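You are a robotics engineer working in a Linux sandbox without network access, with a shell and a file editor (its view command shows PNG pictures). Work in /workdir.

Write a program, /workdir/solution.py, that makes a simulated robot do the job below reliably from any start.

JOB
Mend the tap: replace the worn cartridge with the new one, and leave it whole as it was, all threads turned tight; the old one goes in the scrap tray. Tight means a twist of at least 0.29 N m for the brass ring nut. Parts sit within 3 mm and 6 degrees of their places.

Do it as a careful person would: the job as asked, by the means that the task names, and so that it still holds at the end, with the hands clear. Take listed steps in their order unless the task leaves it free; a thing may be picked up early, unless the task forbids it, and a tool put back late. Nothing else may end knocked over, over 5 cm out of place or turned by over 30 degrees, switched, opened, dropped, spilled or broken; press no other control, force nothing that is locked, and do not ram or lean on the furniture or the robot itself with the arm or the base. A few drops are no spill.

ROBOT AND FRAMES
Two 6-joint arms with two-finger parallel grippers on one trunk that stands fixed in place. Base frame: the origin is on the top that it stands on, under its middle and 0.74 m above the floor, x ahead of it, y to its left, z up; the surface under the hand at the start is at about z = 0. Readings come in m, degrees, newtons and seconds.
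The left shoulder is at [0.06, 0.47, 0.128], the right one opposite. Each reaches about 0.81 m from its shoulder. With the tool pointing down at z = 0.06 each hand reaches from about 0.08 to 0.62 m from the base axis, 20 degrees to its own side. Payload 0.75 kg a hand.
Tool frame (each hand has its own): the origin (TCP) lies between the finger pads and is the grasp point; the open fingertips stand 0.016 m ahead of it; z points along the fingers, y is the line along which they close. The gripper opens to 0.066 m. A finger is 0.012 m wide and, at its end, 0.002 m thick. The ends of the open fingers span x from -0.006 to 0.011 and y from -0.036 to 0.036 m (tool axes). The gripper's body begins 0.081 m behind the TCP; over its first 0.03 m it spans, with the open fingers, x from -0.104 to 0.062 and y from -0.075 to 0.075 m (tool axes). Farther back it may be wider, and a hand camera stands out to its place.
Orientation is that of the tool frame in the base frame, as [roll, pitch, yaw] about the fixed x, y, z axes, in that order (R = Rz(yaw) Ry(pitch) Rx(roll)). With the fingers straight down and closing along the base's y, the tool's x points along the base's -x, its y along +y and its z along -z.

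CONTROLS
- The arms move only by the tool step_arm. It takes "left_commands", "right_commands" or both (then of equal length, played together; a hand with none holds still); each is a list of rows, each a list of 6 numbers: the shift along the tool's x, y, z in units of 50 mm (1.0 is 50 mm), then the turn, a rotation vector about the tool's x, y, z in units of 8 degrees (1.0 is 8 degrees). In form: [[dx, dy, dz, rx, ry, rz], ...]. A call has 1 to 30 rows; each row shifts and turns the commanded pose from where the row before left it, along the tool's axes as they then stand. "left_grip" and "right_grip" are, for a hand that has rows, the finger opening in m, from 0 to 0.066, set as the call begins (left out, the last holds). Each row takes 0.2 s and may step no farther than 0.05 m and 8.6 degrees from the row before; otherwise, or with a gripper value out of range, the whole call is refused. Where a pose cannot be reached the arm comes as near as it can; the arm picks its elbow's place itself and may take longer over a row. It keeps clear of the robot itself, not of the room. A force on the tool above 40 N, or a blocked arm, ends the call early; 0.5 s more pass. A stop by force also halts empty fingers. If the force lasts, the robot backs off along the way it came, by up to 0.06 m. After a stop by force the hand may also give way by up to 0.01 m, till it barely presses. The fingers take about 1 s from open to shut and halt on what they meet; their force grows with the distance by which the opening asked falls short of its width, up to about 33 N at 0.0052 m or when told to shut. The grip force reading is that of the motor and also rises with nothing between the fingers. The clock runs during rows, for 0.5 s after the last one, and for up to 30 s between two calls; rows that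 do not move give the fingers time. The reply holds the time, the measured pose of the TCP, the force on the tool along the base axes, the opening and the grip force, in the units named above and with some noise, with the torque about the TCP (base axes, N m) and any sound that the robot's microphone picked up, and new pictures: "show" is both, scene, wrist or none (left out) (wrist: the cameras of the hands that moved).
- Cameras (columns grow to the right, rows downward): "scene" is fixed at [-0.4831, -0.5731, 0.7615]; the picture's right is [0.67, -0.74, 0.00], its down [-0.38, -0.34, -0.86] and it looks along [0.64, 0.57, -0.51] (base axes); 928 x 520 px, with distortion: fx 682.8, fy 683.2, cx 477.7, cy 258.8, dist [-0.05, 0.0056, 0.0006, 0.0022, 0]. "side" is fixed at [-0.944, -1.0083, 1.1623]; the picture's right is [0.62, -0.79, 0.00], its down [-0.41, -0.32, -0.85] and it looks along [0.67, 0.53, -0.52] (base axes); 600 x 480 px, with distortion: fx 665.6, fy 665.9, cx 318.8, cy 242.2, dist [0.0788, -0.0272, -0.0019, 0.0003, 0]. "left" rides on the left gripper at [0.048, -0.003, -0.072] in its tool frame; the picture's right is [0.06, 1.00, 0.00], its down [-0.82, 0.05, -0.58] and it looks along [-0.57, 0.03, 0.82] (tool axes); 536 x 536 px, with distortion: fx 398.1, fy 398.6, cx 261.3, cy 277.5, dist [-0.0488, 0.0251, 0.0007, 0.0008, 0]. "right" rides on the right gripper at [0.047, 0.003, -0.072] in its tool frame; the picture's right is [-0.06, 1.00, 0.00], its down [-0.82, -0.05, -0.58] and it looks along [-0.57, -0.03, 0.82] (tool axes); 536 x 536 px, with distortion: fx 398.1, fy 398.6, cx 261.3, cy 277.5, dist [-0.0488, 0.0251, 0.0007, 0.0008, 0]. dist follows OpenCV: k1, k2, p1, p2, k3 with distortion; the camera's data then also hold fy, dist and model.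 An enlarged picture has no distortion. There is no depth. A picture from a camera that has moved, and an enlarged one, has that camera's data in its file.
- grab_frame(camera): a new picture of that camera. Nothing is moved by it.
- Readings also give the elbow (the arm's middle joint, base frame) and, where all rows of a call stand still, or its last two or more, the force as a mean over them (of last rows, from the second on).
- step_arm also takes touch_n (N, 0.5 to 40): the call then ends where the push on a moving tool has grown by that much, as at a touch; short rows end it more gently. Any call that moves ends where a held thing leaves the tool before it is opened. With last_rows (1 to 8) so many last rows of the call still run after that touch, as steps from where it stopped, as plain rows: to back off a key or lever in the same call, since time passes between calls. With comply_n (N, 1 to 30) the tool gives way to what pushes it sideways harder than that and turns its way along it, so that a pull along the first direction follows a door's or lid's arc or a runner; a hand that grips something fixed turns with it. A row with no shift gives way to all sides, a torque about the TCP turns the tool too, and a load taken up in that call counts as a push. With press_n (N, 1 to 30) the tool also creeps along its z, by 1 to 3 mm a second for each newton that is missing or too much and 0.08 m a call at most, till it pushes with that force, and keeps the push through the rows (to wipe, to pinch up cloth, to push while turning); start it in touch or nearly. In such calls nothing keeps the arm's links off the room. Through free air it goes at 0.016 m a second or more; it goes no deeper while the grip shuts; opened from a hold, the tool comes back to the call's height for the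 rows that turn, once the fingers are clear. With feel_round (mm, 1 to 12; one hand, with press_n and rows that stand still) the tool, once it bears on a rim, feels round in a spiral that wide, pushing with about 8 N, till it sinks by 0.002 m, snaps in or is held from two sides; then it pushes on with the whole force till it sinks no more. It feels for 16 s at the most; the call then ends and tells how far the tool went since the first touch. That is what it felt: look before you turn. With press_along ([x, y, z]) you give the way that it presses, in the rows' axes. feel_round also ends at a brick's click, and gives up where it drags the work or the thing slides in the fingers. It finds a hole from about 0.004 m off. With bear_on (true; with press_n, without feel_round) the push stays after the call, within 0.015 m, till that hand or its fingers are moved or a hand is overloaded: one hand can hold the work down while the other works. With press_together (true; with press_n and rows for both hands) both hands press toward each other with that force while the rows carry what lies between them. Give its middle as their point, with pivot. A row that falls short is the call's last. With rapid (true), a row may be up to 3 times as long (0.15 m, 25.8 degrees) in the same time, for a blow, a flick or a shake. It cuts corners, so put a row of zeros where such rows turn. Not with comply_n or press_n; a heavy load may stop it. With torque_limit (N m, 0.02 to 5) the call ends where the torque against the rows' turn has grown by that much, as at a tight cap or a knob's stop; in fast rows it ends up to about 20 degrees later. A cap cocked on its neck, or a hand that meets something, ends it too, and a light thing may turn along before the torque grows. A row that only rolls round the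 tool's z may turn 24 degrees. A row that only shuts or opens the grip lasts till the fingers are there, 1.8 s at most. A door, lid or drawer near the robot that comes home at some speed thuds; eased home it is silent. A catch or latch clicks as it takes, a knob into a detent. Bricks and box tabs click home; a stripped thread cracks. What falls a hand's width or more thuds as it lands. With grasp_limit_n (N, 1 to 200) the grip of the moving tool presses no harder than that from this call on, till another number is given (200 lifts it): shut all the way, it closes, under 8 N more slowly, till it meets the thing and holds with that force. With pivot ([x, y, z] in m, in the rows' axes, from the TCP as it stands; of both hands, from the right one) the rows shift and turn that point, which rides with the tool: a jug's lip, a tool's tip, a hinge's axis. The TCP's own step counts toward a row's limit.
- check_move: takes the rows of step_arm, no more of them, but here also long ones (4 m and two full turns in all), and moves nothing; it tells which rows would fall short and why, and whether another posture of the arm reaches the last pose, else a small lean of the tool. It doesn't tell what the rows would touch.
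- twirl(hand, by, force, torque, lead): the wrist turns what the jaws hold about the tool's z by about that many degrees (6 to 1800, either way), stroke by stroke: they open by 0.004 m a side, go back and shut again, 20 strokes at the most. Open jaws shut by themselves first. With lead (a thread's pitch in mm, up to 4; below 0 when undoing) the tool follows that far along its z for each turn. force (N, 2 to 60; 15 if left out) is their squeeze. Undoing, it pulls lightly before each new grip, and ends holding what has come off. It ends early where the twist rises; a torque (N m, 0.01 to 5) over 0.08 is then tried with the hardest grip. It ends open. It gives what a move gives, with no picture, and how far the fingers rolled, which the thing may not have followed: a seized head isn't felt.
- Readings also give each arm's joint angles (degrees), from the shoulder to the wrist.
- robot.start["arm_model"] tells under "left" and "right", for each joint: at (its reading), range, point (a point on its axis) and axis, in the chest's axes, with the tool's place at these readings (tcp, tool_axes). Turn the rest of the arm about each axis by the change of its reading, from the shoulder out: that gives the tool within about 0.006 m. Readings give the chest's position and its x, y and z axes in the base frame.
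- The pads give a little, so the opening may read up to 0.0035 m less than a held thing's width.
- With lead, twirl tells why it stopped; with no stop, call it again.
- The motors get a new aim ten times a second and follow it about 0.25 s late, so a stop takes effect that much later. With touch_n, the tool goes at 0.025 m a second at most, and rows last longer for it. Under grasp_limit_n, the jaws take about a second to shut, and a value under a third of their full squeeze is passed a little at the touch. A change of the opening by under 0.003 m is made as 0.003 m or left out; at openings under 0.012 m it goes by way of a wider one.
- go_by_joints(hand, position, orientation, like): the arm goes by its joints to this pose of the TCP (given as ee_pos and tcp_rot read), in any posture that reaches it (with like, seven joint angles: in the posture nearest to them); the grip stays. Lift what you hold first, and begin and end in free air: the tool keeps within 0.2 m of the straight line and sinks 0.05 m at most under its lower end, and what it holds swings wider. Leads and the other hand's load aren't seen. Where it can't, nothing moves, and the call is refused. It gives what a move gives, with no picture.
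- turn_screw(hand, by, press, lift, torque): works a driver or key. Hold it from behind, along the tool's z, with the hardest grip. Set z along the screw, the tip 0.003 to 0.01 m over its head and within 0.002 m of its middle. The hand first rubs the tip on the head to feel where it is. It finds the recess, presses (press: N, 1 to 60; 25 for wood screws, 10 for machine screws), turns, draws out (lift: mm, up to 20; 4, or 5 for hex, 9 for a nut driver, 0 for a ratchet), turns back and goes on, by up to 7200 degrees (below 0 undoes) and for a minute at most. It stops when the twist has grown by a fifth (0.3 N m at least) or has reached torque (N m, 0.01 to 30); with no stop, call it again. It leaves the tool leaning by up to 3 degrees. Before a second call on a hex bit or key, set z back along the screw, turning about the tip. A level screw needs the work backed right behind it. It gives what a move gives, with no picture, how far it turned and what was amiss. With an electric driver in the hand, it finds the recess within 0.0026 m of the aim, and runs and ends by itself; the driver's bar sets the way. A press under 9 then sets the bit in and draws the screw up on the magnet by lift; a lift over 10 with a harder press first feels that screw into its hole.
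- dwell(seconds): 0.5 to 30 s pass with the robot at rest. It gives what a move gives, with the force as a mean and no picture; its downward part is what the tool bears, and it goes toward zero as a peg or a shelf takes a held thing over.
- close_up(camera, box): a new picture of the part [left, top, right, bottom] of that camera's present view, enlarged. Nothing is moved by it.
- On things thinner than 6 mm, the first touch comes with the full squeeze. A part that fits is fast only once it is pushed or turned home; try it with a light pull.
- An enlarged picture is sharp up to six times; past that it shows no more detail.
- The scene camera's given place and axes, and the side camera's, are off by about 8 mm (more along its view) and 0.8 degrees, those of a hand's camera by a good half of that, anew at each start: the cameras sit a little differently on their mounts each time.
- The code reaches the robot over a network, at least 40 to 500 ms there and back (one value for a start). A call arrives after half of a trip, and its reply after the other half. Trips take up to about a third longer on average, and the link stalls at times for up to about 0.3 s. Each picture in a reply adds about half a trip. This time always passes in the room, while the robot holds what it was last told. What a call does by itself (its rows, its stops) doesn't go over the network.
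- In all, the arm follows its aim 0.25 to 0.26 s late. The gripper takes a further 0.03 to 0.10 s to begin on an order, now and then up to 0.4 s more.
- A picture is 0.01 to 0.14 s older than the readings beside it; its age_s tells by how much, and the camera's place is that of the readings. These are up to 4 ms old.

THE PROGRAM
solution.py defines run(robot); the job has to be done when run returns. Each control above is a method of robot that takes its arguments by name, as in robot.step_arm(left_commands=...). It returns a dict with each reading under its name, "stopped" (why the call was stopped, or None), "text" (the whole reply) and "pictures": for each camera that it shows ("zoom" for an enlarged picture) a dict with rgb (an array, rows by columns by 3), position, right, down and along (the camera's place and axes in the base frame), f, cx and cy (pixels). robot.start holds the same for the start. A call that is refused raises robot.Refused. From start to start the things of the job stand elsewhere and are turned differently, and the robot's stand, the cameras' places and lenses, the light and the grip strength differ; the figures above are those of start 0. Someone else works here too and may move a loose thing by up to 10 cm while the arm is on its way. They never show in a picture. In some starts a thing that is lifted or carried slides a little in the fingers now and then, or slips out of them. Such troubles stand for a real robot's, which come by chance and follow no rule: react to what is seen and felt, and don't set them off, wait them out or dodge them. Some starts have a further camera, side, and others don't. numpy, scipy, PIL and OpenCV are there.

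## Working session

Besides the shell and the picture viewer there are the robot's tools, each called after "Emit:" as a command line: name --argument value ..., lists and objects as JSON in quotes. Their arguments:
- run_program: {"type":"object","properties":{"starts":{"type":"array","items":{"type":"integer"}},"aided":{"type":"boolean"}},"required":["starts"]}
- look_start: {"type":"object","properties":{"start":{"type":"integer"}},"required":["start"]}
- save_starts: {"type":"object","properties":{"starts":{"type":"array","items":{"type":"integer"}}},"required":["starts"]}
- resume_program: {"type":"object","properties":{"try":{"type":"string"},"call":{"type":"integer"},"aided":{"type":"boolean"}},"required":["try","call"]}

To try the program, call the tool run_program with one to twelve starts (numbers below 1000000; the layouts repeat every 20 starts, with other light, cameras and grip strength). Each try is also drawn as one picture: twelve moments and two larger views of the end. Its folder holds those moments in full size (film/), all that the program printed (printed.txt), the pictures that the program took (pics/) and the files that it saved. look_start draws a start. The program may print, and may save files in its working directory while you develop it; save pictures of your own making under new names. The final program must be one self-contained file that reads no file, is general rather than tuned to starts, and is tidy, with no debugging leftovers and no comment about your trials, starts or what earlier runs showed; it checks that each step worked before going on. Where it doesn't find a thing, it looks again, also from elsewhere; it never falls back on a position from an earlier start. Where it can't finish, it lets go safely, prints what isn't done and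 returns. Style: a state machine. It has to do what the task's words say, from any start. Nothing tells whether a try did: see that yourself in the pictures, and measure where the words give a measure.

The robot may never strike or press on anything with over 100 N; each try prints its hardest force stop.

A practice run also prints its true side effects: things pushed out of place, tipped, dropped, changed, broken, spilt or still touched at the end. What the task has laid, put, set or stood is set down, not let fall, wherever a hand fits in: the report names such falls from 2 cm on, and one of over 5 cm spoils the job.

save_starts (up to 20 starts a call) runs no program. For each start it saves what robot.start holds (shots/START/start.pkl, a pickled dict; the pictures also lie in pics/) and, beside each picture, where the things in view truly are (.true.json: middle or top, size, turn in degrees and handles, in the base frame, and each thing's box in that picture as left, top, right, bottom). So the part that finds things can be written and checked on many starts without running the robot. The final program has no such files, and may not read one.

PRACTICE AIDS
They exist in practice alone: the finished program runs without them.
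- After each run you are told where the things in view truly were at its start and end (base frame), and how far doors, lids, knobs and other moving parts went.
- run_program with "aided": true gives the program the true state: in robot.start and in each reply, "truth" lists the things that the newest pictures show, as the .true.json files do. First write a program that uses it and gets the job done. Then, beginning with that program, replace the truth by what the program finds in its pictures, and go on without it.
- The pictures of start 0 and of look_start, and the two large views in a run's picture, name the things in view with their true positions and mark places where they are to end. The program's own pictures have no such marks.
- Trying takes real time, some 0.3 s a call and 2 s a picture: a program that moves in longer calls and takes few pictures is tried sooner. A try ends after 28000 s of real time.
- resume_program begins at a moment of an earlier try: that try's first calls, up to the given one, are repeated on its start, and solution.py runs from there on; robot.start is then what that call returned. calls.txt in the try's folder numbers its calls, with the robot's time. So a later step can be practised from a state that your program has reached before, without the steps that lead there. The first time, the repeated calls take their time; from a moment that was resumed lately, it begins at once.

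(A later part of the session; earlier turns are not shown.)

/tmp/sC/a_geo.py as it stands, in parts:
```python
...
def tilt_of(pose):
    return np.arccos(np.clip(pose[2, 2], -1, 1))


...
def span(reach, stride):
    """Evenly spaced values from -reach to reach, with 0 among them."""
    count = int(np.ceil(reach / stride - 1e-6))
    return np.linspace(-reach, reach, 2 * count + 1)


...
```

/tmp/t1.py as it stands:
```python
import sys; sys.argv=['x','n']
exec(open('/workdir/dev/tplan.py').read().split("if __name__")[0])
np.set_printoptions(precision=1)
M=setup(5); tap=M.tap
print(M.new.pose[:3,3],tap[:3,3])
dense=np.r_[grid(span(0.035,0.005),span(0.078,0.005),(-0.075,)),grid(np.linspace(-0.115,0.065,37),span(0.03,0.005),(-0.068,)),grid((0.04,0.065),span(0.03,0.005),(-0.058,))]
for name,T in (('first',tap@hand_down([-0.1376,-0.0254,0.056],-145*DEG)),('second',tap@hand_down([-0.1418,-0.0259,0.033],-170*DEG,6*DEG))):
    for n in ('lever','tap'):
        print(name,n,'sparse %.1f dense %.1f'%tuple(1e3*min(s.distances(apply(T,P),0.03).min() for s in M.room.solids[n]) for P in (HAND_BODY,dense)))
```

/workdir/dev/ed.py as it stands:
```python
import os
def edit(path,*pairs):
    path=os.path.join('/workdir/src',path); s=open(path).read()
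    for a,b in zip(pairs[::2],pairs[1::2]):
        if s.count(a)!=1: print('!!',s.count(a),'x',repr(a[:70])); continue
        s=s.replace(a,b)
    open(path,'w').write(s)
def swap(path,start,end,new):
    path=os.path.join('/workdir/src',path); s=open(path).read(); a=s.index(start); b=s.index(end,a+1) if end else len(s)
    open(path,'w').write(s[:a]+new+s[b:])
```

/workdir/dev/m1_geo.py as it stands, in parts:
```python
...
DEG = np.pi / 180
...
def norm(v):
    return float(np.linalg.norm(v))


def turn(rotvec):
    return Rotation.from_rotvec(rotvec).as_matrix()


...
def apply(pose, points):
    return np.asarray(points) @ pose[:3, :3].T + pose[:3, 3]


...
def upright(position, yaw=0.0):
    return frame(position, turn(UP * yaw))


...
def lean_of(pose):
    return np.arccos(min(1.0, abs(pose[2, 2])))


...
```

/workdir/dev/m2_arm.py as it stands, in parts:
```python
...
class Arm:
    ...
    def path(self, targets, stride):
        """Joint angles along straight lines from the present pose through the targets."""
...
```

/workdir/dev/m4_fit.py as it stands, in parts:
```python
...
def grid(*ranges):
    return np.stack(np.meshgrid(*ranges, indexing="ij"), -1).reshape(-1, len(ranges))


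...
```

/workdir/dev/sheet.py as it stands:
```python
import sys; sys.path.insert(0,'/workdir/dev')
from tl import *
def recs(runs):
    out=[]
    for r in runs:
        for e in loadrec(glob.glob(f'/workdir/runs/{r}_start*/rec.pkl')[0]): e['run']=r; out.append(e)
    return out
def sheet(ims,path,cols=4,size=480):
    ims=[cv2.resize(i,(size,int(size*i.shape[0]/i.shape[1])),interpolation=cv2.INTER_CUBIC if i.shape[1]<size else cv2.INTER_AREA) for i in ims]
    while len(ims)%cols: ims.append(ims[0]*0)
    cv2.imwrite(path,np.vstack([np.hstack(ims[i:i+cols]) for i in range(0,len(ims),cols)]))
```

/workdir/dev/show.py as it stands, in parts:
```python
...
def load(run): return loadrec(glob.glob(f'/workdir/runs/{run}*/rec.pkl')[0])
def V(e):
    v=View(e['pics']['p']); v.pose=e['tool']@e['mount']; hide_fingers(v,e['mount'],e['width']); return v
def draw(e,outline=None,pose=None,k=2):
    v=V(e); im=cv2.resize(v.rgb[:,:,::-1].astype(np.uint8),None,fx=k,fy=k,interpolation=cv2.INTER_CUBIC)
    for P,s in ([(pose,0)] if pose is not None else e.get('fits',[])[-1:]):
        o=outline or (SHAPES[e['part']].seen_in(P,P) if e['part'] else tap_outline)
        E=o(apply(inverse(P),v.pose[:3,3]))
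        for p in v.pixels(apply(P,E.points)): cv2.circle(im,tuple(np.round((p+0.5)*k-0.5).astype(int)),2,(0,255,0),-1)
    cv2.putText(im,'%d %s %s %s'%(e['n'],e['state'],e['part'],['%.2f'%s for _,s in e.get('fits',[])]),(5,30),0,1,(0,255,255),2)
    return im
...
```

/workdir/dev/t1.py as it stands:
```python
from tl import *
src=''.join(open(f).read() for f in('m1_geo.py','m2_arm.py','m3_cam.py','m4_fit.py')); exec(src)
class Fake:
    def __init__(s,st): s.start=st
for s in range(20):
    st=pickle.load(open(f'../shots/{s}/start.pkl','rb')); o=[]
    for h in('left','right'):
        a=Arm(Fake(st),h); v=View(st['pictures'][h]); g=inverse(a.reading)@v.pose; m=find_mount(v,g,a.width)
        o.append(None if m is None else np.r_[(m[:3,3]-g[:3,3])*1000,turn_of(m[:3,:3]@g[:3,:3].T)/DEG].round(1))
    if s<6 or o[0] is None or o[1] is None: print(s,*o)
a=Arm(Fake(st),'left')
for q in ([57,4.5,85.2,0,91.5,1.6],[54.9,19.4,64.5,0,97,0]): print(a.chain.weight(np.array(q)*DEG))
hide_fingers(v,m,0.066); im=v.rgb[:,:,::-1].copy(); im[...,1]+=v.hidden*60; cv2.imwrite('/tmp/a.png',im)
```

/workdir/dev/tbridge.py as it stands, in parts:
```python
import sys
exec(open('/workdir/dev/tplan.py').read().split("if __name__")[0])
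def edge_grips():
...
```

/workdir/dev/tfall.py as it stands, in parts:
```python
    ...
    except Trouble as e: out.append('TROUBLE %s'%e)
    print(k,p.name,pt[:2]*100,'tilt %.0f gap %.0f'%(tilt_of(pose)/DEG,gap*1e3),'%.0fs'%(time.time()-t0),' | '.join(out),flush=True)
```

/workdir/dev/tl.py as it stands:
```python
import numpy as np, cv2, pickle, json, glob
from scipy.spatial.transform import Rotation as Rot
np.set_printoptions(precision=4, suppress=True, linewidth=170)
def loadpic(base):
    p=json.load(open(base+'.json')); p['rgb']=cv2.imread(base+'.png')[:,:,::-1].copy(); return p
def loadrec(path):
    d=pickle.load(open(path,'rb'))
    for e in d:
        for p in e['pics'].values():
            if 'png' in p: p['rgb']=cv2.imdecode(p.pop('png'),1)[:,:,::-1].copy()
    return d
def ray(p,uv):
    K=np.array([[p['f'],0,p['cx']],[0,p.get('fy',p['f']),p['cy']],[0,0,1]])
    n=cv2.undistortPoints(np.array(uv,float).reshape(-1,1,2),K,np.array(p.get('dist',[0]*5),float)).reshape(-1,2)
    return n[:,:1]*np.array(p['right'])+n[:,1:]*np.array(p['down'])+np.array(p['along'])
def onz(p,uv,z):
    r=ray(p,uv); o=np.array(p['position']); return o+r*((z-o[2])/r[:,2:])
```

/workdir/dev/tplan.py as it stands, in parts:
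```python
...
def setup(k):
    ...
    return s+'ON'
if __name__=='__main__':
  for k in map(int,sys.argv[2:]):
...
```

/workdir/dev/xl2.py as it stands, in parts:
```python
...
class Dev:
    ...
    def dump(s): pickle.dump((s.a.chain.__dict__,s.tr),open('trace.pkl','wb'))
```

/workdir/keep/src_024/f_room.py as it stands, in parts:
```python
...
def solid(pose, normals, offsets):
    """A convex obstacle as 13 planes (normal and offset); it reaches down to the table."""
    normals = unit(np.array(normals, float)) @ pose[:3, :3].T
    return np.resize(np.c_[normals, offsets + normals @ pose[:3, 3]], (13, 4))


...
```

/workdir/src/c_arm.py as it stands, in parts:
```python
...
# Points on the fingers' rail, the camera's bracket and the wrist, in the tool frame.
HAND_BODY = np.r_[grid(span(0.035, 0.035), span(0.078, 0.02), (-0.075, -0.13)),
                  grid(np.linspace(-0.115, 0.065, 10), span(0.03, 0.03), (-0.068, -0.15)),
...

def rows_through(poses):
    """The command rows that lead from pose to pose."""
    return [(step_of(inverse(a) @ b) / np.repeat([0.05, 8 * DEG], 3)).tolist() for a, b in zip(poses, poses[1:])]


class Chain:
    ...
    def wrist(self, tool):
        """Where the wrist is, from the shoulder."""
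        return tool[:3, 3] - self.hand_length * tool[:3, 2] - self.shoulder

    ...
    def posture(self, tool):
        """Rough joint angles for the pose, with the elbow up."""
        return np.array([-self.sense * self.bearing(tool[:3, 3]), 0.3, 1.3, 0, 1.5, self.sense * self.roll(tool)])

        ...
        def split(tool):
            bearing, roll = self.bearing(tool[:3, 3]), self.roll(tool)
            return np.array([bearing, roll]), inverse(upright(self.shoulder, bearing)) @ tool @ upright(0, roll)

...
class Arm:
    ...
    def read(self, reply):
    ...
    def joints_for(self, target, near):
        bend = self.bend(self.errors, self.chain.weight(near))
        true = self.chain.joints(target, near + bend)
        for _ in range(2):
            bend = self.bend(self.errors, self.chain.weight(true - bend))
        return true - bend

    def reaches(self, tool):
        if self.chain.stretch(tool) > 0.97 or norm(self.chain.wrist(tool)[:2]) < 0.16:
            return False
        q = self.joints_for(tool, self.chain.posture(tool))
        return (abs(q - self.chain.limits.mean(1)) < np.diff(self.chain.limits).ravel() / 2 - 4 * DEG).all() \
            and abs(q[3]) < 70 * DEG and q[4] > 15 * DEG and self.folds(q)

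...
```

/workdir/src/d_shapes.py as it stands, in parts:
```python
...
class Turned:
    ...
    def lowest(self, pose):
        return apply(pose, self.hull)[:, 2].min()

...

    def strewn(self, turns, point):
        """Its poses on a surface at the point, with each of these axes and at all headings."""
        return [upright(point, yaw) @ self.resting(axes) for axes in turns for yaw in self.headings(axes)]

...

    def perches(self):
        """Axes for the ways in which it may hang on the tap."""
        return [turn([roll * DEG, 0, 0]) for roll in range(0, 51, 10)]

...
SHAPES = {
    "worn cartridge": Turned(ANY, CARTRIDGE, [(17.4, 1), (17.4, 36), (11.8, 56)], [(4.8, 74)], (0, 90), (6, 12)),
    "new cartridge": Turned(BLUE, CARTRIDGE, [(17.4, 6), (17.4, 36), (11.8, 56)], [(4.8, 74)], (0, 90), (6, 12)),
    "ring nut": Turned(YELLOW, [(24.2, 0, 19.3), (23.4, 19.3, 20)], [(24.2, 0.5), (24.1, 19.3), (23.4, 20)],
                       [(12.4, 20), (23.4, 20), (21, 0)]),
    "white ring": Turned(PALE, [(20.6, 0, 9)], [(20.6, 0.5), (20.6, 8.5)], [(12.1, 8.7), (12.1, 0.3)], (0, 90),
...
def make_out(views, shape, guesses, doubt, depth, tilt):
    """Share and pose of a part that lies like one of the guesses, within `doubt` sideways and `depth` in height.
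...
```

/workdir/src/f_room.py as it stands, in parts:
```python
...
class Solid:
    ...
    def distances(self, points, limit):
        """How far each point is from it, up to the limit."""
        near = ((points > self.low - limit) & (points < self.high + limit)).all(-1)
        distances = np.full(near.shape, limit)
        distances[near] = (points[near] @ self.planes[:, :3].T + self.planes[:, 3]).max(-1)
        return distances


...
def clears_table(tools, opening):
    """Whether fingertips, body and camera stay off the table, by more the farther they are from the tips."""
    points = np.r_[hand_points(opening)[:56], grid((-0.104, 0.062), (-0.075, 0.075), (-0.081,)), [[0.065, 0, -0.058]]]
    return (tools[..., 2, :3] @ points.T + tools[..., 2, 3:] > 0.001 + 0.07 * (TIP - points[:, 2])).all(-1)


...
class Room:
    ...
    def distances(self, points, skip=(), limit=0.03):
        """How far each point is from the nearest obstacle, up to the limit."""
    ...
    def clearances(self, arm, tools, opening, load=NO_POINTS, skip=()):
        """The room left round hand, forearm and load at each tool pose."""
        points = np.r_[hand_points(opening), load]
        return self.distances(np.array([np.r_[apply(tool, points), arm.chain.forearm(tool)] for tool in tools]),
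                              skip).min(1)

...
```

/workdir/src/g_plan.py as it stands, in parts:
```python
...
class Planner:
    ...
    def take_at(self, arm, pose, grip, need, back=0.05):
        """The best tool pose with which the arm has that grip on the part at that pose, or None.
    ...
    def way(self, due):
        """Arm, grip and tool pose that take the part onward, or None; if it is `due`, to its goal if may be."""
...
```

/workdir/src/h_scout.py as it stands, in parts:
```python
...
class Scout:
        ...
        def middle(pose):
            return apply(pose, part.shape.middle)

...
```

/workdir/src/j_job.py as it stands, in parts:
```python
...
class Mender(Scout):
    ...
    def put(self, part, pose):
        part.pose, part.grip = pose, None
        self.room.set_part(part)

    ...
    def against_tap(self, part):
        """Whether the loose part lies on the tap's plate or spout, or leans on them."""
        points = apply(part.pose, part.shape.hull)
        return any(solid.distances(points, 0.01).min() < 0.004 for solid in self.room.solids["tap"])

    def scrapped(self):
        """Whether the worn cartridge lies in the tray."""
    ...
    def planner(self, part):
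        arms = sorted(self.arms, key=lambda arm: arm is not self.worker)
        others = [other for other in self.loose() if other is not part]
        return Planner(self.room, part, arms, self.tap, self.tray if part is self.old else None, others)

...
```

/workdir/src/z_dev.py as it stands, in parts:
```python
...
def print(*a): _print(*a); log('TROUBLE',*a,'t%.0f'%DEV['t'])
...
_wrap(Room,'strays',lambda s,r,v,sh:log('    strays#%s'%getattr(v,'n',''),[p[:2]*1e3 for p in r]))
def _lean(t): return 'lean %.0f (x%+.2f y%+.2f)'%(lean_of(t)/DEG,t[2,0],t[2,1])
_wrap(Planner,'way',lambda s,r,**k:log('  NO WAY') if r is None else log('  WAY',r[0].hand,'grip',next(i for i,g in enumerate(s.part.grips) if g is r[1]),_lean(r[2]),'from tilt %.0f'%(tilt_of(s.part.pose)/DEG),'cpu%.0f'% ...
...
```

```bash
cd /workdir; PYTHONPATH=/workdir/dev python3 - <<'E'
from ed import *
swap('c_arm.py',"HAND_BODY = np.r_[","\n\ndef rows_through",'''HAND_BODY = np.r_[grid(span(0.035, 0.0175), span(0.078, 0.016), (-0.075,)),
                  grid(span(0.035, 0.035), span(0.078, 0.02), (-0.13,)),
                  grid(np.linspace(-0.115, 0.065, 12), span(0.03, 0.015), (-0.068,)),
                  grid(np.linspace(-0.115, 0.065, 10), span(0.03, 0.03), (-0.15,)),
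                  grid((0.04, 0.065), span(0.03, 0.015), (-0.058,)), grid((-0.04, 0.04), (-0.04, 0.04), (-0.2,))]
''')
edit('j_job.py','''        points = apply(part.pose, part.shape.hull)
        return any(solid.distances(points, 0.01).min() < 0.004 for solid in self.room.solids["tap"])
''','''        points = apply(part.pose, part.shape.hull)
        stands = tilt_of(part.pose) < 5 * DEG and points[:, 2].min() < 0.008
        return not stands and any(solid.distances(points, 0.01).min() < 0.004 for solid in self.room.solids["tap"])
''')
E
python3 /tmp/t1.py; (python3 dev/tplan.py nominal 0 1 2 3 4 5 6 7 8 9 > /tmp/p1.txt 2>&1 &) ; python3 dev/tplan.py nominal 10 11 12 13 14 15 16 17 18 19 > /tmp/p2.txt 2>&1; sleep 20; cat /tmp/p1.txt /tmp/p2.txt | cut -c1-330
```

```text
[0.1 0.1 0. ] [0.3 0.1 0. ]
first lever sparse -9.3 dense -9.3
first tap sparse 29.0 dense 29.0
second lever sparse -8.5 dense -9.3
second tap sparse -1.1 dense -1.1
0 left checks 6 4s butt:>l[30. 38.] leve:>l[ 5. 30.] dome:>l[22.  2.] whit:>l[27. 31.] ring:stroke220 >l[33.  3.] worn:>l[14. -0.] worn:<r>r[ 29. -18.] new :<lON ring:<lON whit:<lON dome:<lON leve:<lON butt:<lON
1 left checks 6 4s butt:>l[22. 31.] leve:>l[15. 23.] dome:>l[28. 24.] whit:>l[ 9. 16.] ring:stroke220 >l[36. 32.] worn:>l[14. -0.] worn:<r>r[ 17. -12.] new :<lON ring:<lON whit:<lON dome:<lON leve:<lON butt:<lON
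2 left checks 6 7s butt:>l[17. 26.] leve:>l[13. 19.] dome:>l[22. 18.] whit:>l[25. 26.] ring:stroke220 >l[ 3. 15.] worn:>l[14. -2.] worn:<r>r[ 16. -15.] new :<r>r[14. -2.] new :<lON ring:<lON whit:<lON dome:<lON leve:<lON butt:<lON
3 left checks 6 13s butt:>l[17. 26.] leve:>l[13. 19.] dome:>l[22. 18.] whit:>l[32. 27.] ring:stroke220 >l[24. 29.] worn:>l[38. -2.] t12 l12 worn:<r>r[ 14. -13.] new :<l l12>l[32. 17.] t0 l12 new :<lON ring:<lON whit:<lON dome:<lON leve:<lON butt:<lON
4 left checks 6 6s butt:>l[22. 31.] leve:>l[15. 23.] dome:>l[28. 24.] whit:>l[ 9. 16.] ring:stroke220 >l[33. 31.] worn:>l[14. -0.] worn:<r>r[ 21. -12.] new :<l l12>l[12. -1.] t0 l12 new :<lON ring:<lON whit:<lON dome:<lON leve:<lON butt:<lON
5 left checks 6 3s butt:>l[24. 38.] leve:>l[17.  2.] dome:>l[25. 28.] whit:>l[ 4. 25.] ring:stroke220 >l[39. 14.] worn:>l[25.  2.] worn:<r>r[34. -9.] new :<lON ring:<lON whit:<lON dome:<lON leve:<lON butt:<lON
6 left checks 6 4s butt:>l[30. 38.] leve:>l[12. 27.] dome:>l[29. 28.] whit:>l[ 4. 14.] ring:stroke220 >l[17.  3.] worn:>l[29. -0.] worn:<r>r[ 20. -18.] new :<lON ring:<lON whit:<lON dome:<lON leve:<lON butt:<lON
7 left checks 6 3s butt:>l[30. 38.] leve:>l[10. 27.] dome:>l[32. 28.] whit:>l[18. 28.] ring:stroke220 >l[39. 22.] worn:>l[16. -0.] worn:<r>r[ 12. -16.] new :<lON ring:<lON whit:<lON dome:<lON leve:<lON butt:<lON
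8 left checks 6 3s butt:>l[14. 22.] leve:>l[10. 14.] dome:>l[19. 16.] whit:>l[36. 10.] ring:stroke220 >l[ 5. 20.] worn:>l[11. -7.] worn:<r>r[ 34. -11.] new :<lON ring:<lON whit:<lON dome:<lON leve:<lON butt:<lON
9 left checks 6 3s butt:>l[24. 38.] leve:>l[-2. 29.] dome:>l[18. 30.] whit:>l[18.  3.] ring:stroke220 >l[28. 44.] worn:>l[23. -2.] worn:<r>r[ 12. -13.] new :<lON ring:<lON whit:<lON dome:<lON leve:<lON butt:<lON
10 left checks 6 11s butt:>l[ 4. 29.] leve:>l[20.  2.] dome:>l[-3. 28.] whit:>l[26. 68.] ring:stroke220 >l[42. 64.] worn:>l[  4. -10.] t6 l6 worn:<r>r[ 12. -19.] new :<lON ring:<lON whit:<lON dome:<lON leve:<lON butt:<lON
11 left checks 6 3s butt:>l[30. 38.] leve:>l[10. 27.] dome:>l[34. 28.] whit:>l[23. 35.] ring:stroke220 >l[39. 17.] worn:>l[15. -0.] worn:<r>r[ 18. -15.] new :<lON ring:<lON whit:<lON dome:<lON leve:<lON butt:<lON
12 left checks 12 3s butt:>l[30. 38.] leve:>l[17. 34.] dome:>l[12. 27.] whit:>l[30. 30.] ring:stroke220 >l[ 4. 21.] worn:>l[16. -0.] worn:<r>r[ 20. -25.] new :<lON ring:<lON whit:<lON dome:<lON leve:<lON butt:<lON
13 left checks 12 7s butt:>l[17. 26.] leve:>l[25. 26.] dome:>l[21. 18.] whit:>l[10. 16.] ring:stroke220 >l[36. 25.] worn:>l[9. 6.] worn:<r>r[ 16. -14.] new :<l l12>l[16. 12.] t0 l12 new :<lON ring:<lON whit:<lON dome:<lON leve:<lON butt:<lON
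14 left checks 12 3s butt:>l[25. 33.] leve:>l[13. 29.] dome:>l[22. 25.] whit:>l[ 7. 23.] ring:stroke220 >l[ 1. 16.] worn:>l[29. -2.] worn:<r>r[  6. -15.] new :<lON ring:<lON whit:<lON dome:<lON leve:<lON butt:<lON
15 left checks 12 6s butt:>l[22. 31.] leve:>l[15. 23.] dome:>l[28. 24.] whit:>l[ 9. 16.] ring:stroke220 >l[29. 33.] worn:>l[17. -0.] worn:<r>r[ 31. -13.] new :<l l6>l[17. -1.] t0 l6 new :<lON ring:<lON whit:<lON dome:<lON leve:<lON butt:<lON
16 left checks 18 5s butt:>l[13. 30.] leve:>l[-5. 29.] dome:>l[ 5. 28.] whit:>l[19. -1.] ring:stroke220 >l[30. 60.] worn:>l[18.  6.] worn:<r>r[ 12. -14.] new :<lON ring:<lON whit:<lON dome:<lON leve:<lON butt:<lON
17 left checks 18 5s butt:>l[22. 31.] leve:>l[15. 23.] dome:>l[28. 24.] whit:>l[36. 25.] ring:stroke220 >l[ 2. 18.] worn:>l[33. -2.] worn:<r>r[18. -8.] new :<lON ring:<lON whit:<lON dome:<lON leve:<lON butt:<lON
18 left checks 24 3s butt:>l[12. 26.] leve:>l[26. 25.] dome:>l[ 6. 20.] whit:>l[22. 42.] ring:stroke220 >l[34. 28.] worn:>l[33.  0.] worn:<r>r[ 18. -26.] new :<lON ring:<lON whit:<lON dome:<lON leve:<lON butt:<lON
19 left checks 24 4s butt:>l[22. 31.] leve:>l[15. 23.] dome:>l[28. 24.] whit:>l[36. 25.] ring:stroke220 >l[ 9. 16.] worn:>l[14. -0.] worn:<r>r[ 38. -16.] new :<lON ring:<lON whit:<lON dome:<lON leve:<lON butt:<lON
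```

```bash
cd /workdir; sed -n 722,790p runs/049_start65/log.txt | grep -v "      step\|CHECK" | cut -c1-230; python3 dev/show.py -3 049_start65: 100 101 138 139 049_start316: 38 76
```

```text
== take_off lever t1374 cpu57
    travel left [  8.9  10.9 206.1] tilt[-0.   0.3] hd-180 t1379
    settle [  0.9  -0.3 183.2] tilt[ 0.2 -0.2] hd180 miss [ 0.9 -0.3  0.2]
    settle [  0.    0.  162.9] tilt[0.1 0. ] hd-180 miss [ 0.   0.  -0.1]
    grip 0 -> 47.5 33.1
    ! t1392 None ['heard: pop']
    push to 171.3 (25,) left -0.9 [ -0.2  -0.1 172.2] tilt[0. 0.] hd-180 F -3.8 held [ -0.   -0.1 149. ] tilt[-0. -0.] hd0
    held#98 0.81  d [-0.5  0.1  0.6] [0.  0.1 0.3] tilt 0 [([0.233, 0.15, 0.187], 0.17, -90.0, 0)]
== lay_down lever t1399 cpu57
  PLACE left [228.  342.5  23.8] lean 0 (x-0.00 y+0.00) tilt 0 cpu58
    ! t1407 stopped in row 29 (left hand): the held thing left the tool; the commanded pose is now the measured one ['heard: thud', 'stopped in row 29 (left hand): the held thing left the tool; the commanded pose is now the measur
    FORGET [  18.1   27.9  -49.5   -0.2   20.3 -132.5] [ 39.  -23.6 138.9  -2.2  65.9   8.5]
TROUBLE lay_down: the left arm was stopped: stopped in row 29 (left hand): the held thing left the tool; the commanded pose is now the measured one t1407
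== recover lever t1407 cpu58
    grip 0 -> 0.0 23.3
    grip 22 -> 22.1 0.1
== find lever t1414 cpu58
    travel left [-62.5 207.5 240.9] tilt[ 0.1 -0.1] hd-37 t1416
    strays#99 [array([183.5, 368.7])]
    travel left [-111.3  176.3  163.3] tilt[-0.4  0.3] hd66 t1421
    travel left [-49.6 255.  165.8] tilt[ 0.6 -0.1] hd-144 t1430
  MADE OUT [100, 101] 180 0.26 [171.3 394.9   3.2] tilt 90 cpu 5 [([0.168, 0.382, 0.058], 115)]
    travel left [ 26.  323.7 329.7] tilt[-0.3 -0.1] hd0 t1442
    travel left [ 23.8 324.9 330.5] tilt[0.2 0.1] hd0 t1445
    travel left [ -4.  206.2 328.8] tilt[-0.2 -0.1] hd-30 t1448
    travel left [-94.2 118.9 330.2] tilt[-0.2  0.1] hd-59 t1451
    travel left [-213.4   81.7  329.2] tilt[-0.   0.2] hd-89 t1454
    travel left [ 23.7 323.8 329.6] tilt[-0.1  0.2] hd0 t1459
    travel right [  32.9 -614.6  329.3] tilt[-0.2 -0.1] hd0 t1460
    travel right [  -1.1 -493.1  329.7] tilt[-0.1 -0.1] hd31 t1463
    travel right [ -88.9 -407.1  329.6] tilt[ 0.1 -0.2] hd61 t1466
    travel right [-207.8 -378.   329.1] tilt[-0.1 -0.2] hd90 t1469
    travel right [  34.6 -614.8  329.8] tilt[-0.  0.] hd0 t1474
    strays#109 [array([-112.2,  335.3]), array([190.1, 427.5]), array([-218.7,  563.1])]
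    strays#108 [array([193.9, 383.5])]
    strays#107 []
    strays#106 [array([ 247.8, -608.6]), array([ 466.5, -612.8])]
    strays#105 [array([-113.5, -326.4]), array([ -76.5, -675.6]), array([-248.1, -714.7])]
    strays#104 []
    strays#103 []
    strays#102 []
    travel right [-113.8   72.2  125.4] tilt[ 5.9 43.4] hd82 t1484
    strays#110 []
    travel right [  34.8 -612.9  332.5] tilt[0.4 0.1] hd1 t1495
    travel left [-356.8  211.4  241. ] tilt[-0.6 -0.2] hd-142 t1501
    strays#111 [array([-806.2,   98.2])]
    travel left [-459.9  401.   239.5] tilt[ 0.1 -0.3] hd162 t1513
    strays#112 []
    travel left [ 22.  327.1 329.6] tilt[-0.4 -0.3] hd0 t1522
    travel right [ -49.5 -731.2  240.8] tilt[ 0.4 -0.1] hd-36 t1525
    strays#113 [array([ 158.8, -606.7])]
    travel right [-152.6 -771.7  163.4] tilt[0.2 0.5] hd26 t1529
    travel right [ -71.5 -717.5  165.2] tilt[-0. -0.] hd-134 t1536
  MADE OUT [114, 115] 180 0.32 [ 147.4 -630.5   34.2] tilt 90 cpu 5 [([0.168, 0.382, 0.057], 116)]
    travel right [ 161.7 -741.   244.1] tilt[-0.2 -0.3] hd-19 t1547
    strays#116 []
    travel right [   5.5 -109.5  279.9] tilt[ 9.3 26.9] hd123 t1556
    travel right [ -35.9 -112.5  264.1] tilt[ 9.  26.6] hd72 t1559
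    travel right [-69.7 -82.  283. ] tilt[ 9.4 27.2] hd20 t1563
  MADE OUT [117, 118, 119] 810 0.30 [240.1 119.3 142.2] tilt 3 cpu 12 [([0.168, 0.382, 0.057], 116)]
    travel right [  88.2 -281.6  163.9] tilt[0.1 0.2] hd109 t1581
    travel right [  41.3 -276.9  162.8] tilt[-0.  -0.2] hd54 t1585
    travel right [  19.8 -233.   165.3] tilt[0.2 0.2] hd-1 t1588
  MADE OUT [120, 121, 122] 180 0.38 [ 297.6 -107.4   29.2] tilt 90 cpu 10 [([0.168, 0.382, 0.057], 116)]
    travel right [   6.4 -108.4  272.3] tilt[ 9.1 26.9] hd122 t1606
```

View /tmp/a.png

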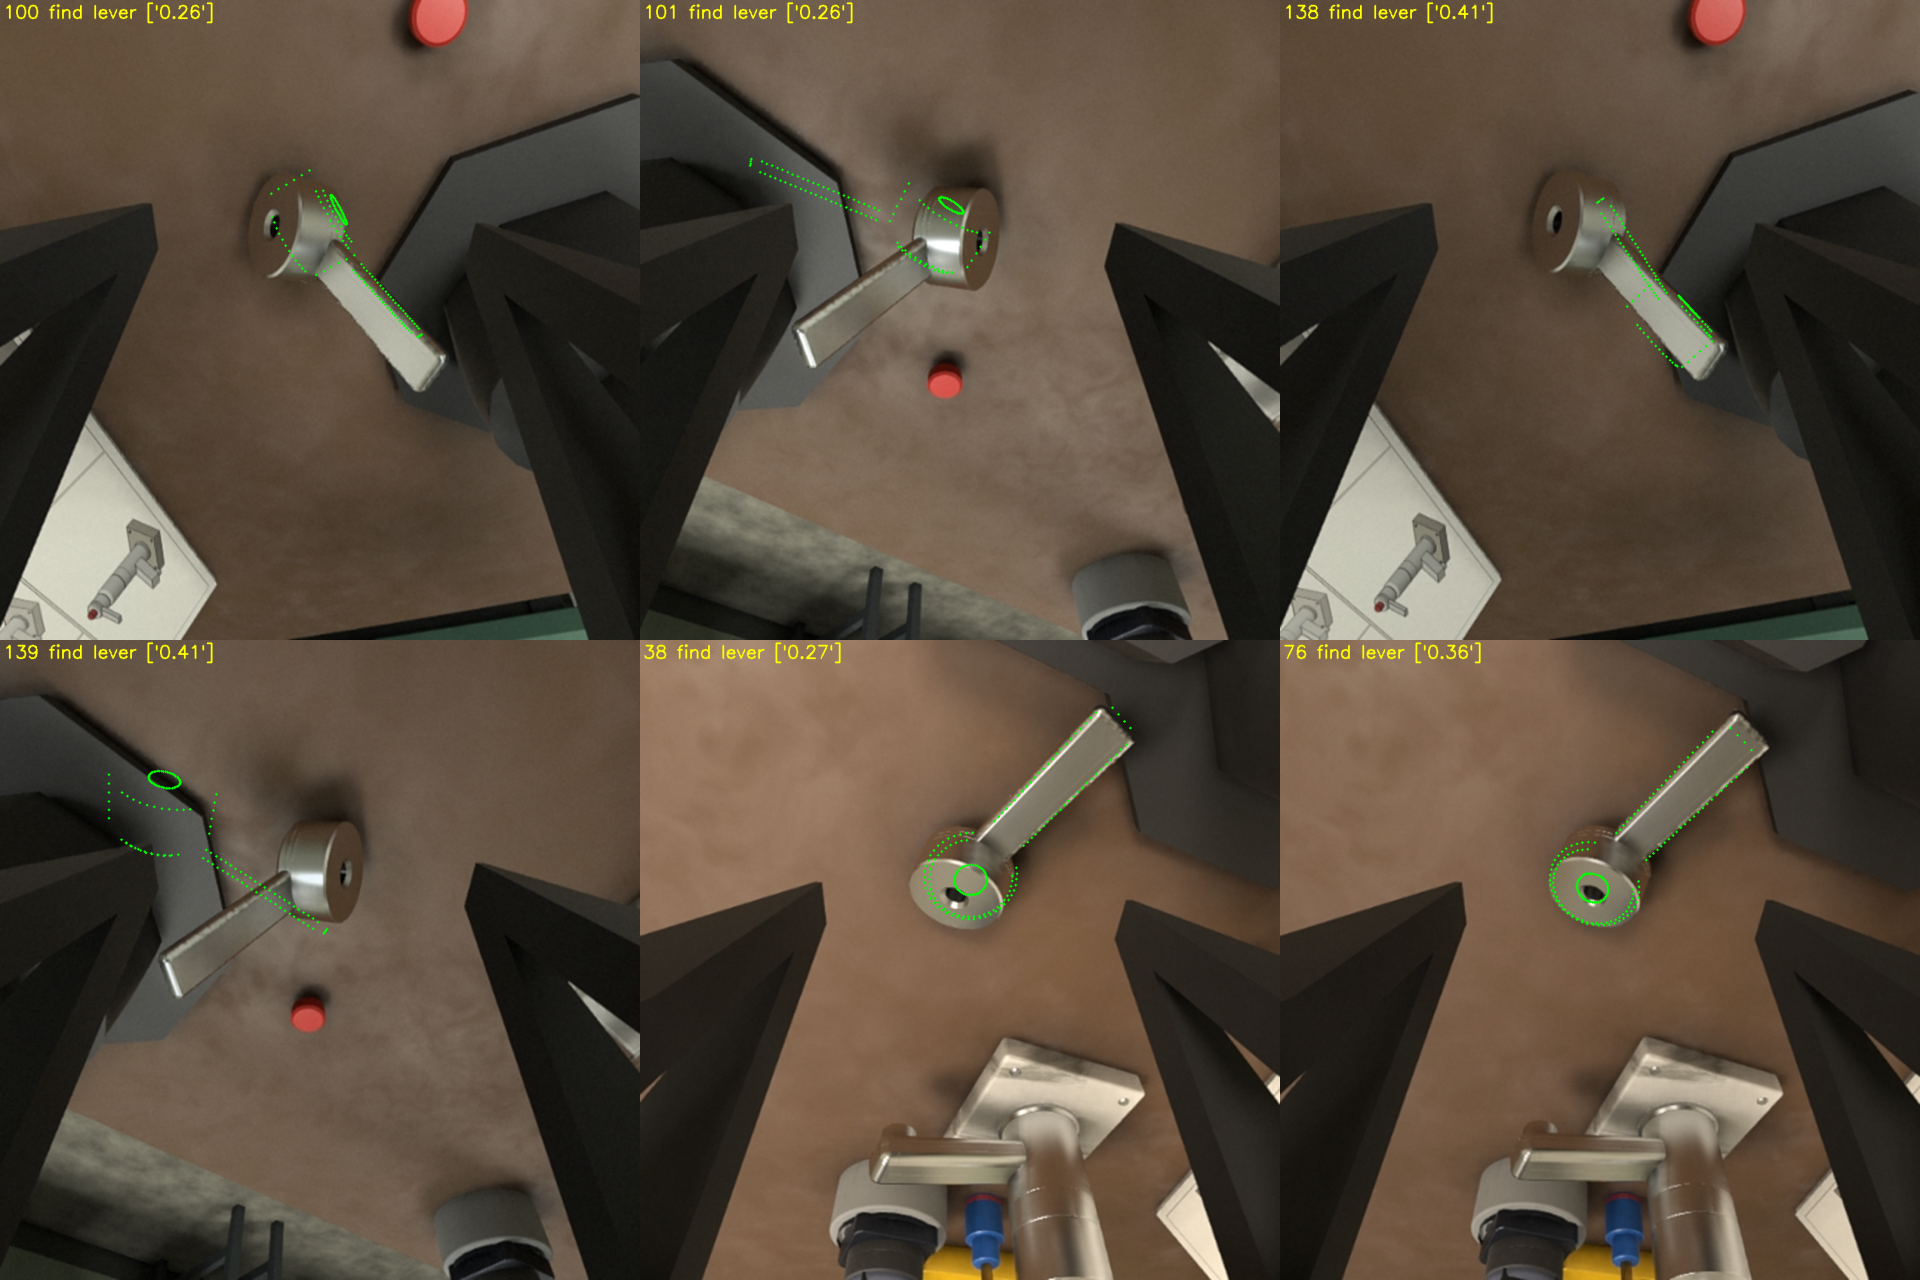

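```bash
cd /workdir; PYTHONPATH=/workdir/dev python3 - <<'E'
from ed import *
edit('d_shapes.py','''    def strewn(self, turns, point):''','''    def slants(self):
        """Axes for the ways in which it may be propped on something."""
        return [turn([tilt * DEG, 0, 0]) for tilt in range(15, 166, 15)]

    def strewn(self, turns, point):''',
'''    def perches(self):
        return [turn([0, pitch''','''    def slants(self):
        return [turn([0, pitch * DEG, 0]) @ turn([roll * DEG, 0, 0])
                for pitch in (-30, -15, 15, 30, 45, 60, 75) for roll in (0, 90, 180, 270)]

    def perches(self):
        return [turn([0, pitch''')
E
cat > dev/tslant.py <<'E'
import sys,time; sys.path.insert(0,'/workdir/dev')
from show import *
np.set_printoptions(precision=1,suppress=True)
ims=[]; out={}
for run,ns,spot in (('049_start65',(100,101),(0.1835,0.3687)),('049_start316',(38,39),None),('049_start65',(138,139),(0.1835,0.3687))):
    R=load(run); E=[R[n-1] for n in ns]; sh=SHAPES[E[0]['part']]
    T=[t for t in E[0]['truth'] if t['name']=='tap lever'][0]
    if spot is None: spot=(-0.045,0.335)
    spot=np.r_[spot,0]; doubt=max(0.018,0.45*sh.height)+norm(sh.middle[:2])
    t=time.time(); s,P=make_out([V(e) for e in E],sh,sh.strewn(sh.slants(),spot),doubt,0.014,8*DEG)
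    print(run,E[0]['part'],'%.2f'%s,apply(P,sh.middle)*1e3,tilt_of(P)/DEG,'low',sh.lowest(P)*1e3,T['centre'],T['tilt'],'%.0fs'%(time.time()-t),flush=True)
    ims+=[draw(e,pose=P) for e in E]; out[run]=P
sheet(ims,'/tmp/a.png',cols=3,size=600); pickle.dump(out,open('/tmp/slant.pkl','wb'))
E
grep -n "strays#" runs/049_start316/log.txt | head -3; python3 dev/tslant.py
```

```text
164:    strays#37 [array([-60.8, 311.3]), array([-307.1,  310.9])]
179:    strays#47 [array([-62.7, 322.2])]
180:    strays#46 [array([219.9, 182.4])]
049_start65 lever 0.67 [176.1 373.6  46. ] 116.90449087279484 low -0.8446883930410265 [0.168, 0.382, 0.058] 115 40s
049_start316 lever 0.61 [-51.9 335.9  22.6] 156.23159281829686 low -5.105780135375423 [-0.05, 0.35, 0.035] 152 34s
049_start65 lever 0.49 [176.4 374.   44. ] 116.40909808032039 low -2.40090892760933 [0.168, 0.382, 0.057] 116 31s
```

View /tmp/a.png

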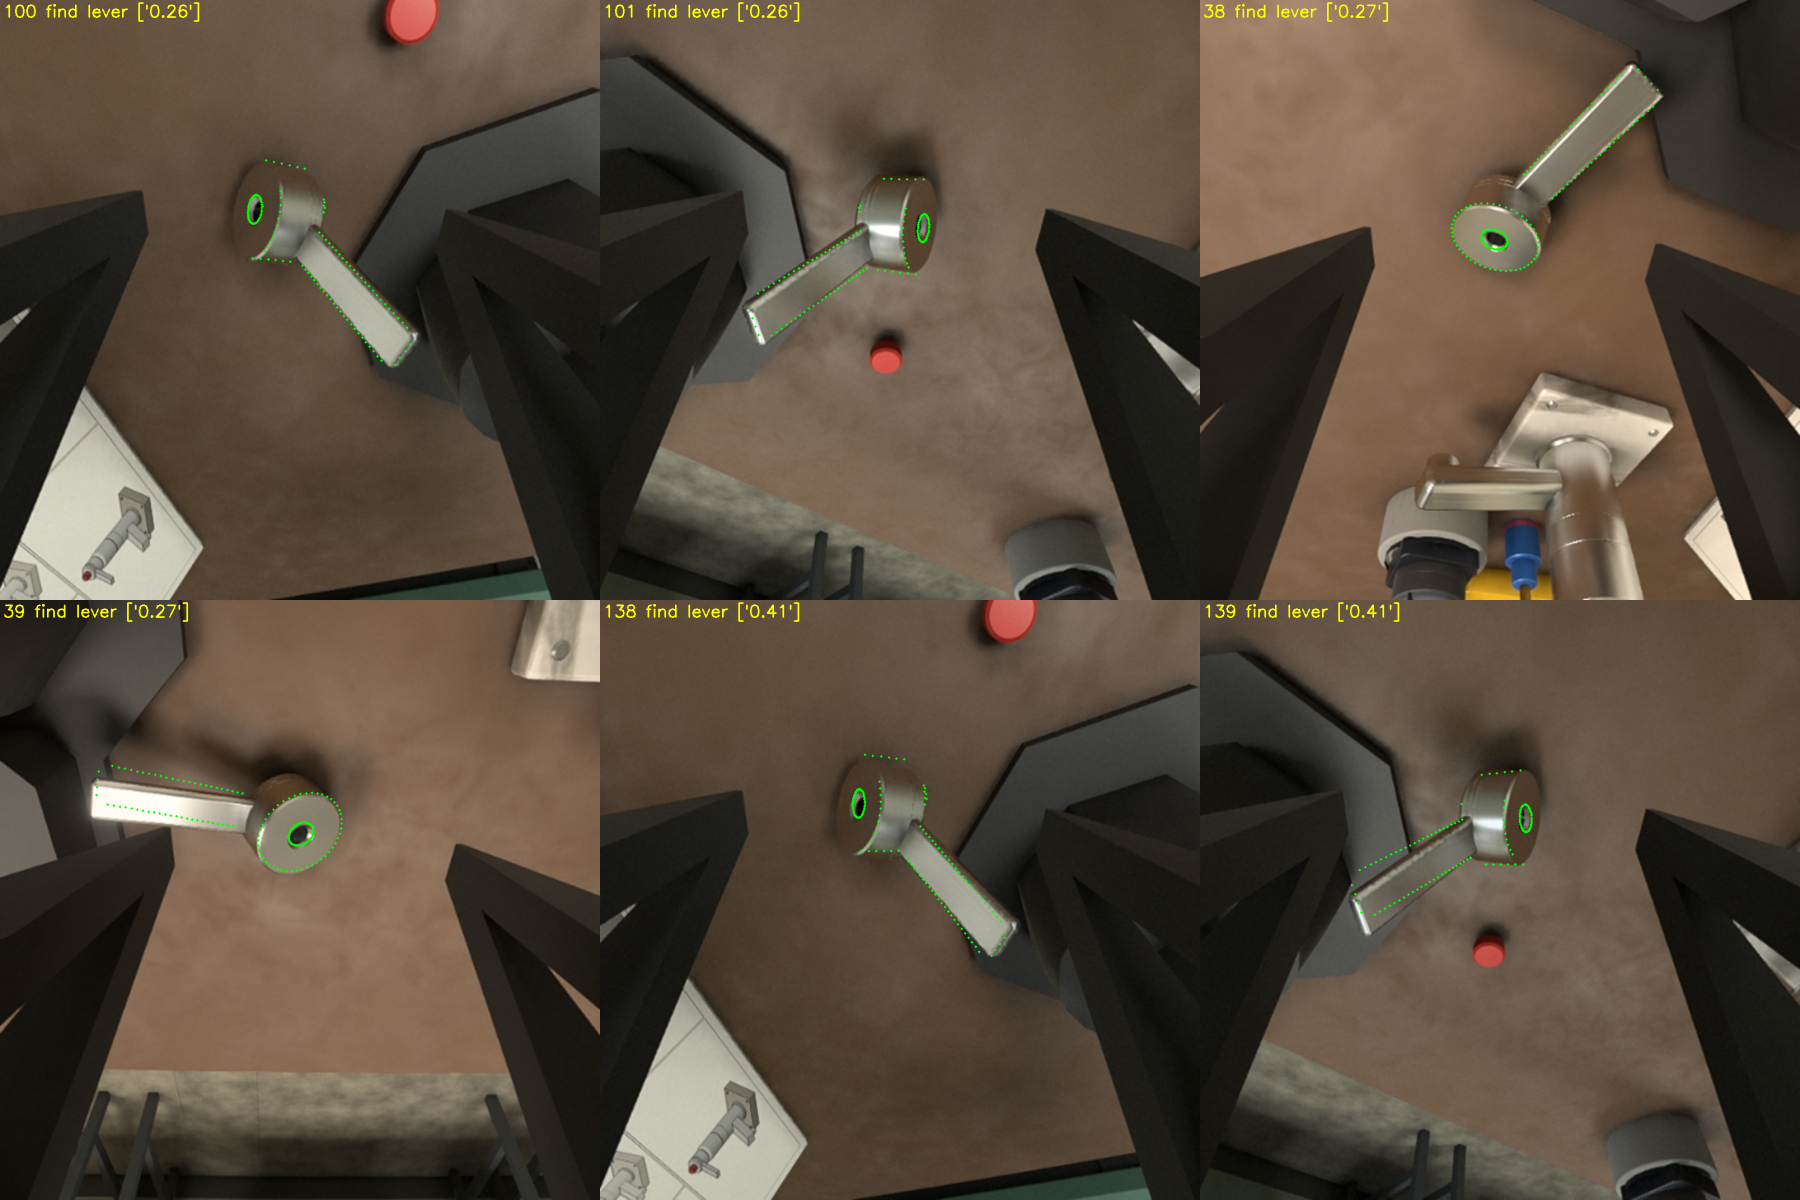

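```bash
cd /workdir; cat > /tmp/t2.py <<'E'
import sys; sys.argv=['x','n']
exec(open('/workdir/dev/tplan.py').read().split("if __name__")[0])
np.set_printoptions(precision=1)
out=pickle.load(open('/tmp/slant.pkl','rb'))
for run,k in (('049_start65',5),('049_start316',16)):
    M=setup(k); P=out[run]
    M.stack=M.stack[:4]; M.room.solids.pop('button'); M.put(M.button,upright([0.24,0.40,0]) if k==5 else upright([0.13,0.3,0])); M.put(M.lever,P); M.part=M.lever
    pl=M.planner(M.lever)
    for need in (0.008,0.001,-0.005):
        print(run,need,[(i,a.hand[0],'%.0f'%(lean_of(t)/DEG)) for i,g in enumerate(M.lever.grips) for a in M.arms for t in [pl.take_at(a,P,g,need)] if t is not None])
    w=pl.way(due=False); print(w and (w[0].hand,lean_of(w[2])/DEG))
    if k==5:
        a=M.arms[0]
        for i,g in enumerate(M.lever.grips):
            t=P@g.pose
            if lean_of(t)<65*DEG and t[2,2]<0: print(i,'lean %.0f'%(lean_of(t)/DEG),'table',clears_table(t,g.opening),'gap %.0f'%(1e3*M.room.clearances(a,[t],g.opening,skip=('lever',))[0]),'wrist %.0f'%(1e3*norm(a.chain.wrist(t)[:2])),'reach',a.reaches(t),a.joints_for(t,a.chain.posture(t))/DEG)
E
python3 /tmp/t2.py
```

```text
049_start65 0.008 []
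049_start65 0.001 []
049_start65 -0.005 []
None
16 lean 64 table False gap -11 wrist 335 reach True [ 63.4  25.2 124.  -17.5  93.7 -88. ]
18 lean 63 table False gap -6 wrist 341 reach True [ 59.8  25.1 122.8 -14.7  94.3 -89.8]
20 lean 63 table False gap -1 wrist 345 reach True [ 56.2  25.2 121.7 -11.9  94.9 -91.4]
22 lean 62 table False gap -4 wrist 349 reach True [ 52.7  25.4 120.8  -9.   95.5 -92.9]
24 lean 62 table False gap -13 wrist 353 reach True [ 49.1  25.6 120.1  -6.2  96.1 -94.4]
26 lean 62 table False gap -3 wrist 355 reach True [ 45.5  26.  119.4  -3.3  96.7 -95.8]
27 lean 65 table False gap -21 wrist 359 reach True [ 34.1  28.  118.5   4.4  98.2  80.1]
28 lean 63 table False gap 1 wrist 357 reach True [ 42.   26.5 119.   -0.4  97.3 -97. ]
29 lean 64 table False gap -18 wrist 359 reach True [ 37.5  27.3 118.6   1.6  97.7  81.2]
30 lean 64 table False gap -1 wrist 359 reach True [ 38.5  27.1 118.6   2.4  97.8 -98.2]
31 lean 63 table False gap -14 wrist 358 reach True [ 41.   26.7 118.9  -1.2  97.2  82.4]
32 lean 65 table False gap -14 wrist 359 reach True [ 35.1  27.7 118.5   5.2  98.4 -99.4]
33 lean 62 table False gap -9 wrist 356 reach True [ 44.5  26.2 119.3  -4.1  96.7  83.7]
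35 lean 62 table False gap -9 wrist 353 reach True [ 48.1  25.7 119.9  -7.   96.1  85. ]
37 lean 62 table False gap -8 wrist 350 reach True [ 51.6  25.4 120.6  -9.8  95.6  86.5]
39 lean 63 table False gap -0 wrist 346 reach True [ 55.2  25.2 121.5 -12.7  95.   88. ]
41 lean 63 table False gap -5 wrist 342 reach True [ 58.8  25.1 122.5 -15.5  94.4  89.6]
43 lean 64 table False gap -13 wrist 337 reach True [ 62.4  25.2 123.6 -18.4  93.9  91.4]
049_start316 0.008 [(20, 'l', '38'), (22, 'l', '34'), (23, 'l', '29'), (24, 'l', '30'), (25, 'l', '26'), (26, 'l', '27'), (27, 'l', '24'), (28, 'l', '25'), (29, 'l', '24'), (30, 'l', '24'), (31, 'l', '25'), (32, 'l', '24'), (33, 'l', '27'), (34, 'l', '26'), (35, 'l', '30'), (36, 'l', '29'), (37, 'l', '34'), (39, 'l', '38'), (41, 'l', '43'), (43, 'l', '48'), (45, 'l', '53')]
049_start316 0.001 [(17, 'l', '41'), (19, 'l', '37'), (20, 'l', '38'), (21, 'l', '32'), (22, 'l', '34'), (23, 'l', '29'), (24, 'l', '30'), (25, 'l', '26'), (26, 'l', '27'), (27, 'l', '24'), (28, 'l', '25'), (29, 'l', '24'), (30, 'l', '24'), (31, 'l', '25'), (32, 'l', '24'), (33, 'l', '27'), (34, 'l', '26'), (35, 'l', '30'), (36, 'l', '29'), (37, 'l', '34'), (38, 'l', '32'), (39, 'l', '38'), (40, 'l', '37'), (41, 'l', '43'), (42, 'l', '41'), (43, 'l', '48'), (45, 'l', '53')]
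049_start316 -0.005 [(17, 'l', '41'), (19, 'l', '37'), (20, 'l', '38'), (21, 'l', '32'), (22, 'l', '34'), (23, 'l', '29'), (24, 'l', '30'), (25, 'l', '26'), (26, 'l', '27'), (27, 'l', '24'), (28, 'l', '25'), (29, 'l', '24'), (30, 'l', '24'), (31, 'l', '25'), (32, 'l', '24'), (33, 'l', '27'), (34, 'l', '26'), (35, 'l', '30'), (36, 'l', '29'), (37, 'l', '34'), (38, 'l', '32'), (39, 'l', '38'), (40, 'l', '37'), (41, 'l', '43'), (42, 'l', '41'), (43, 'l', '48'), (44, 'l', '46'), (45, 'l', '53')]
('left', np.float64(53.2638093573637))
```

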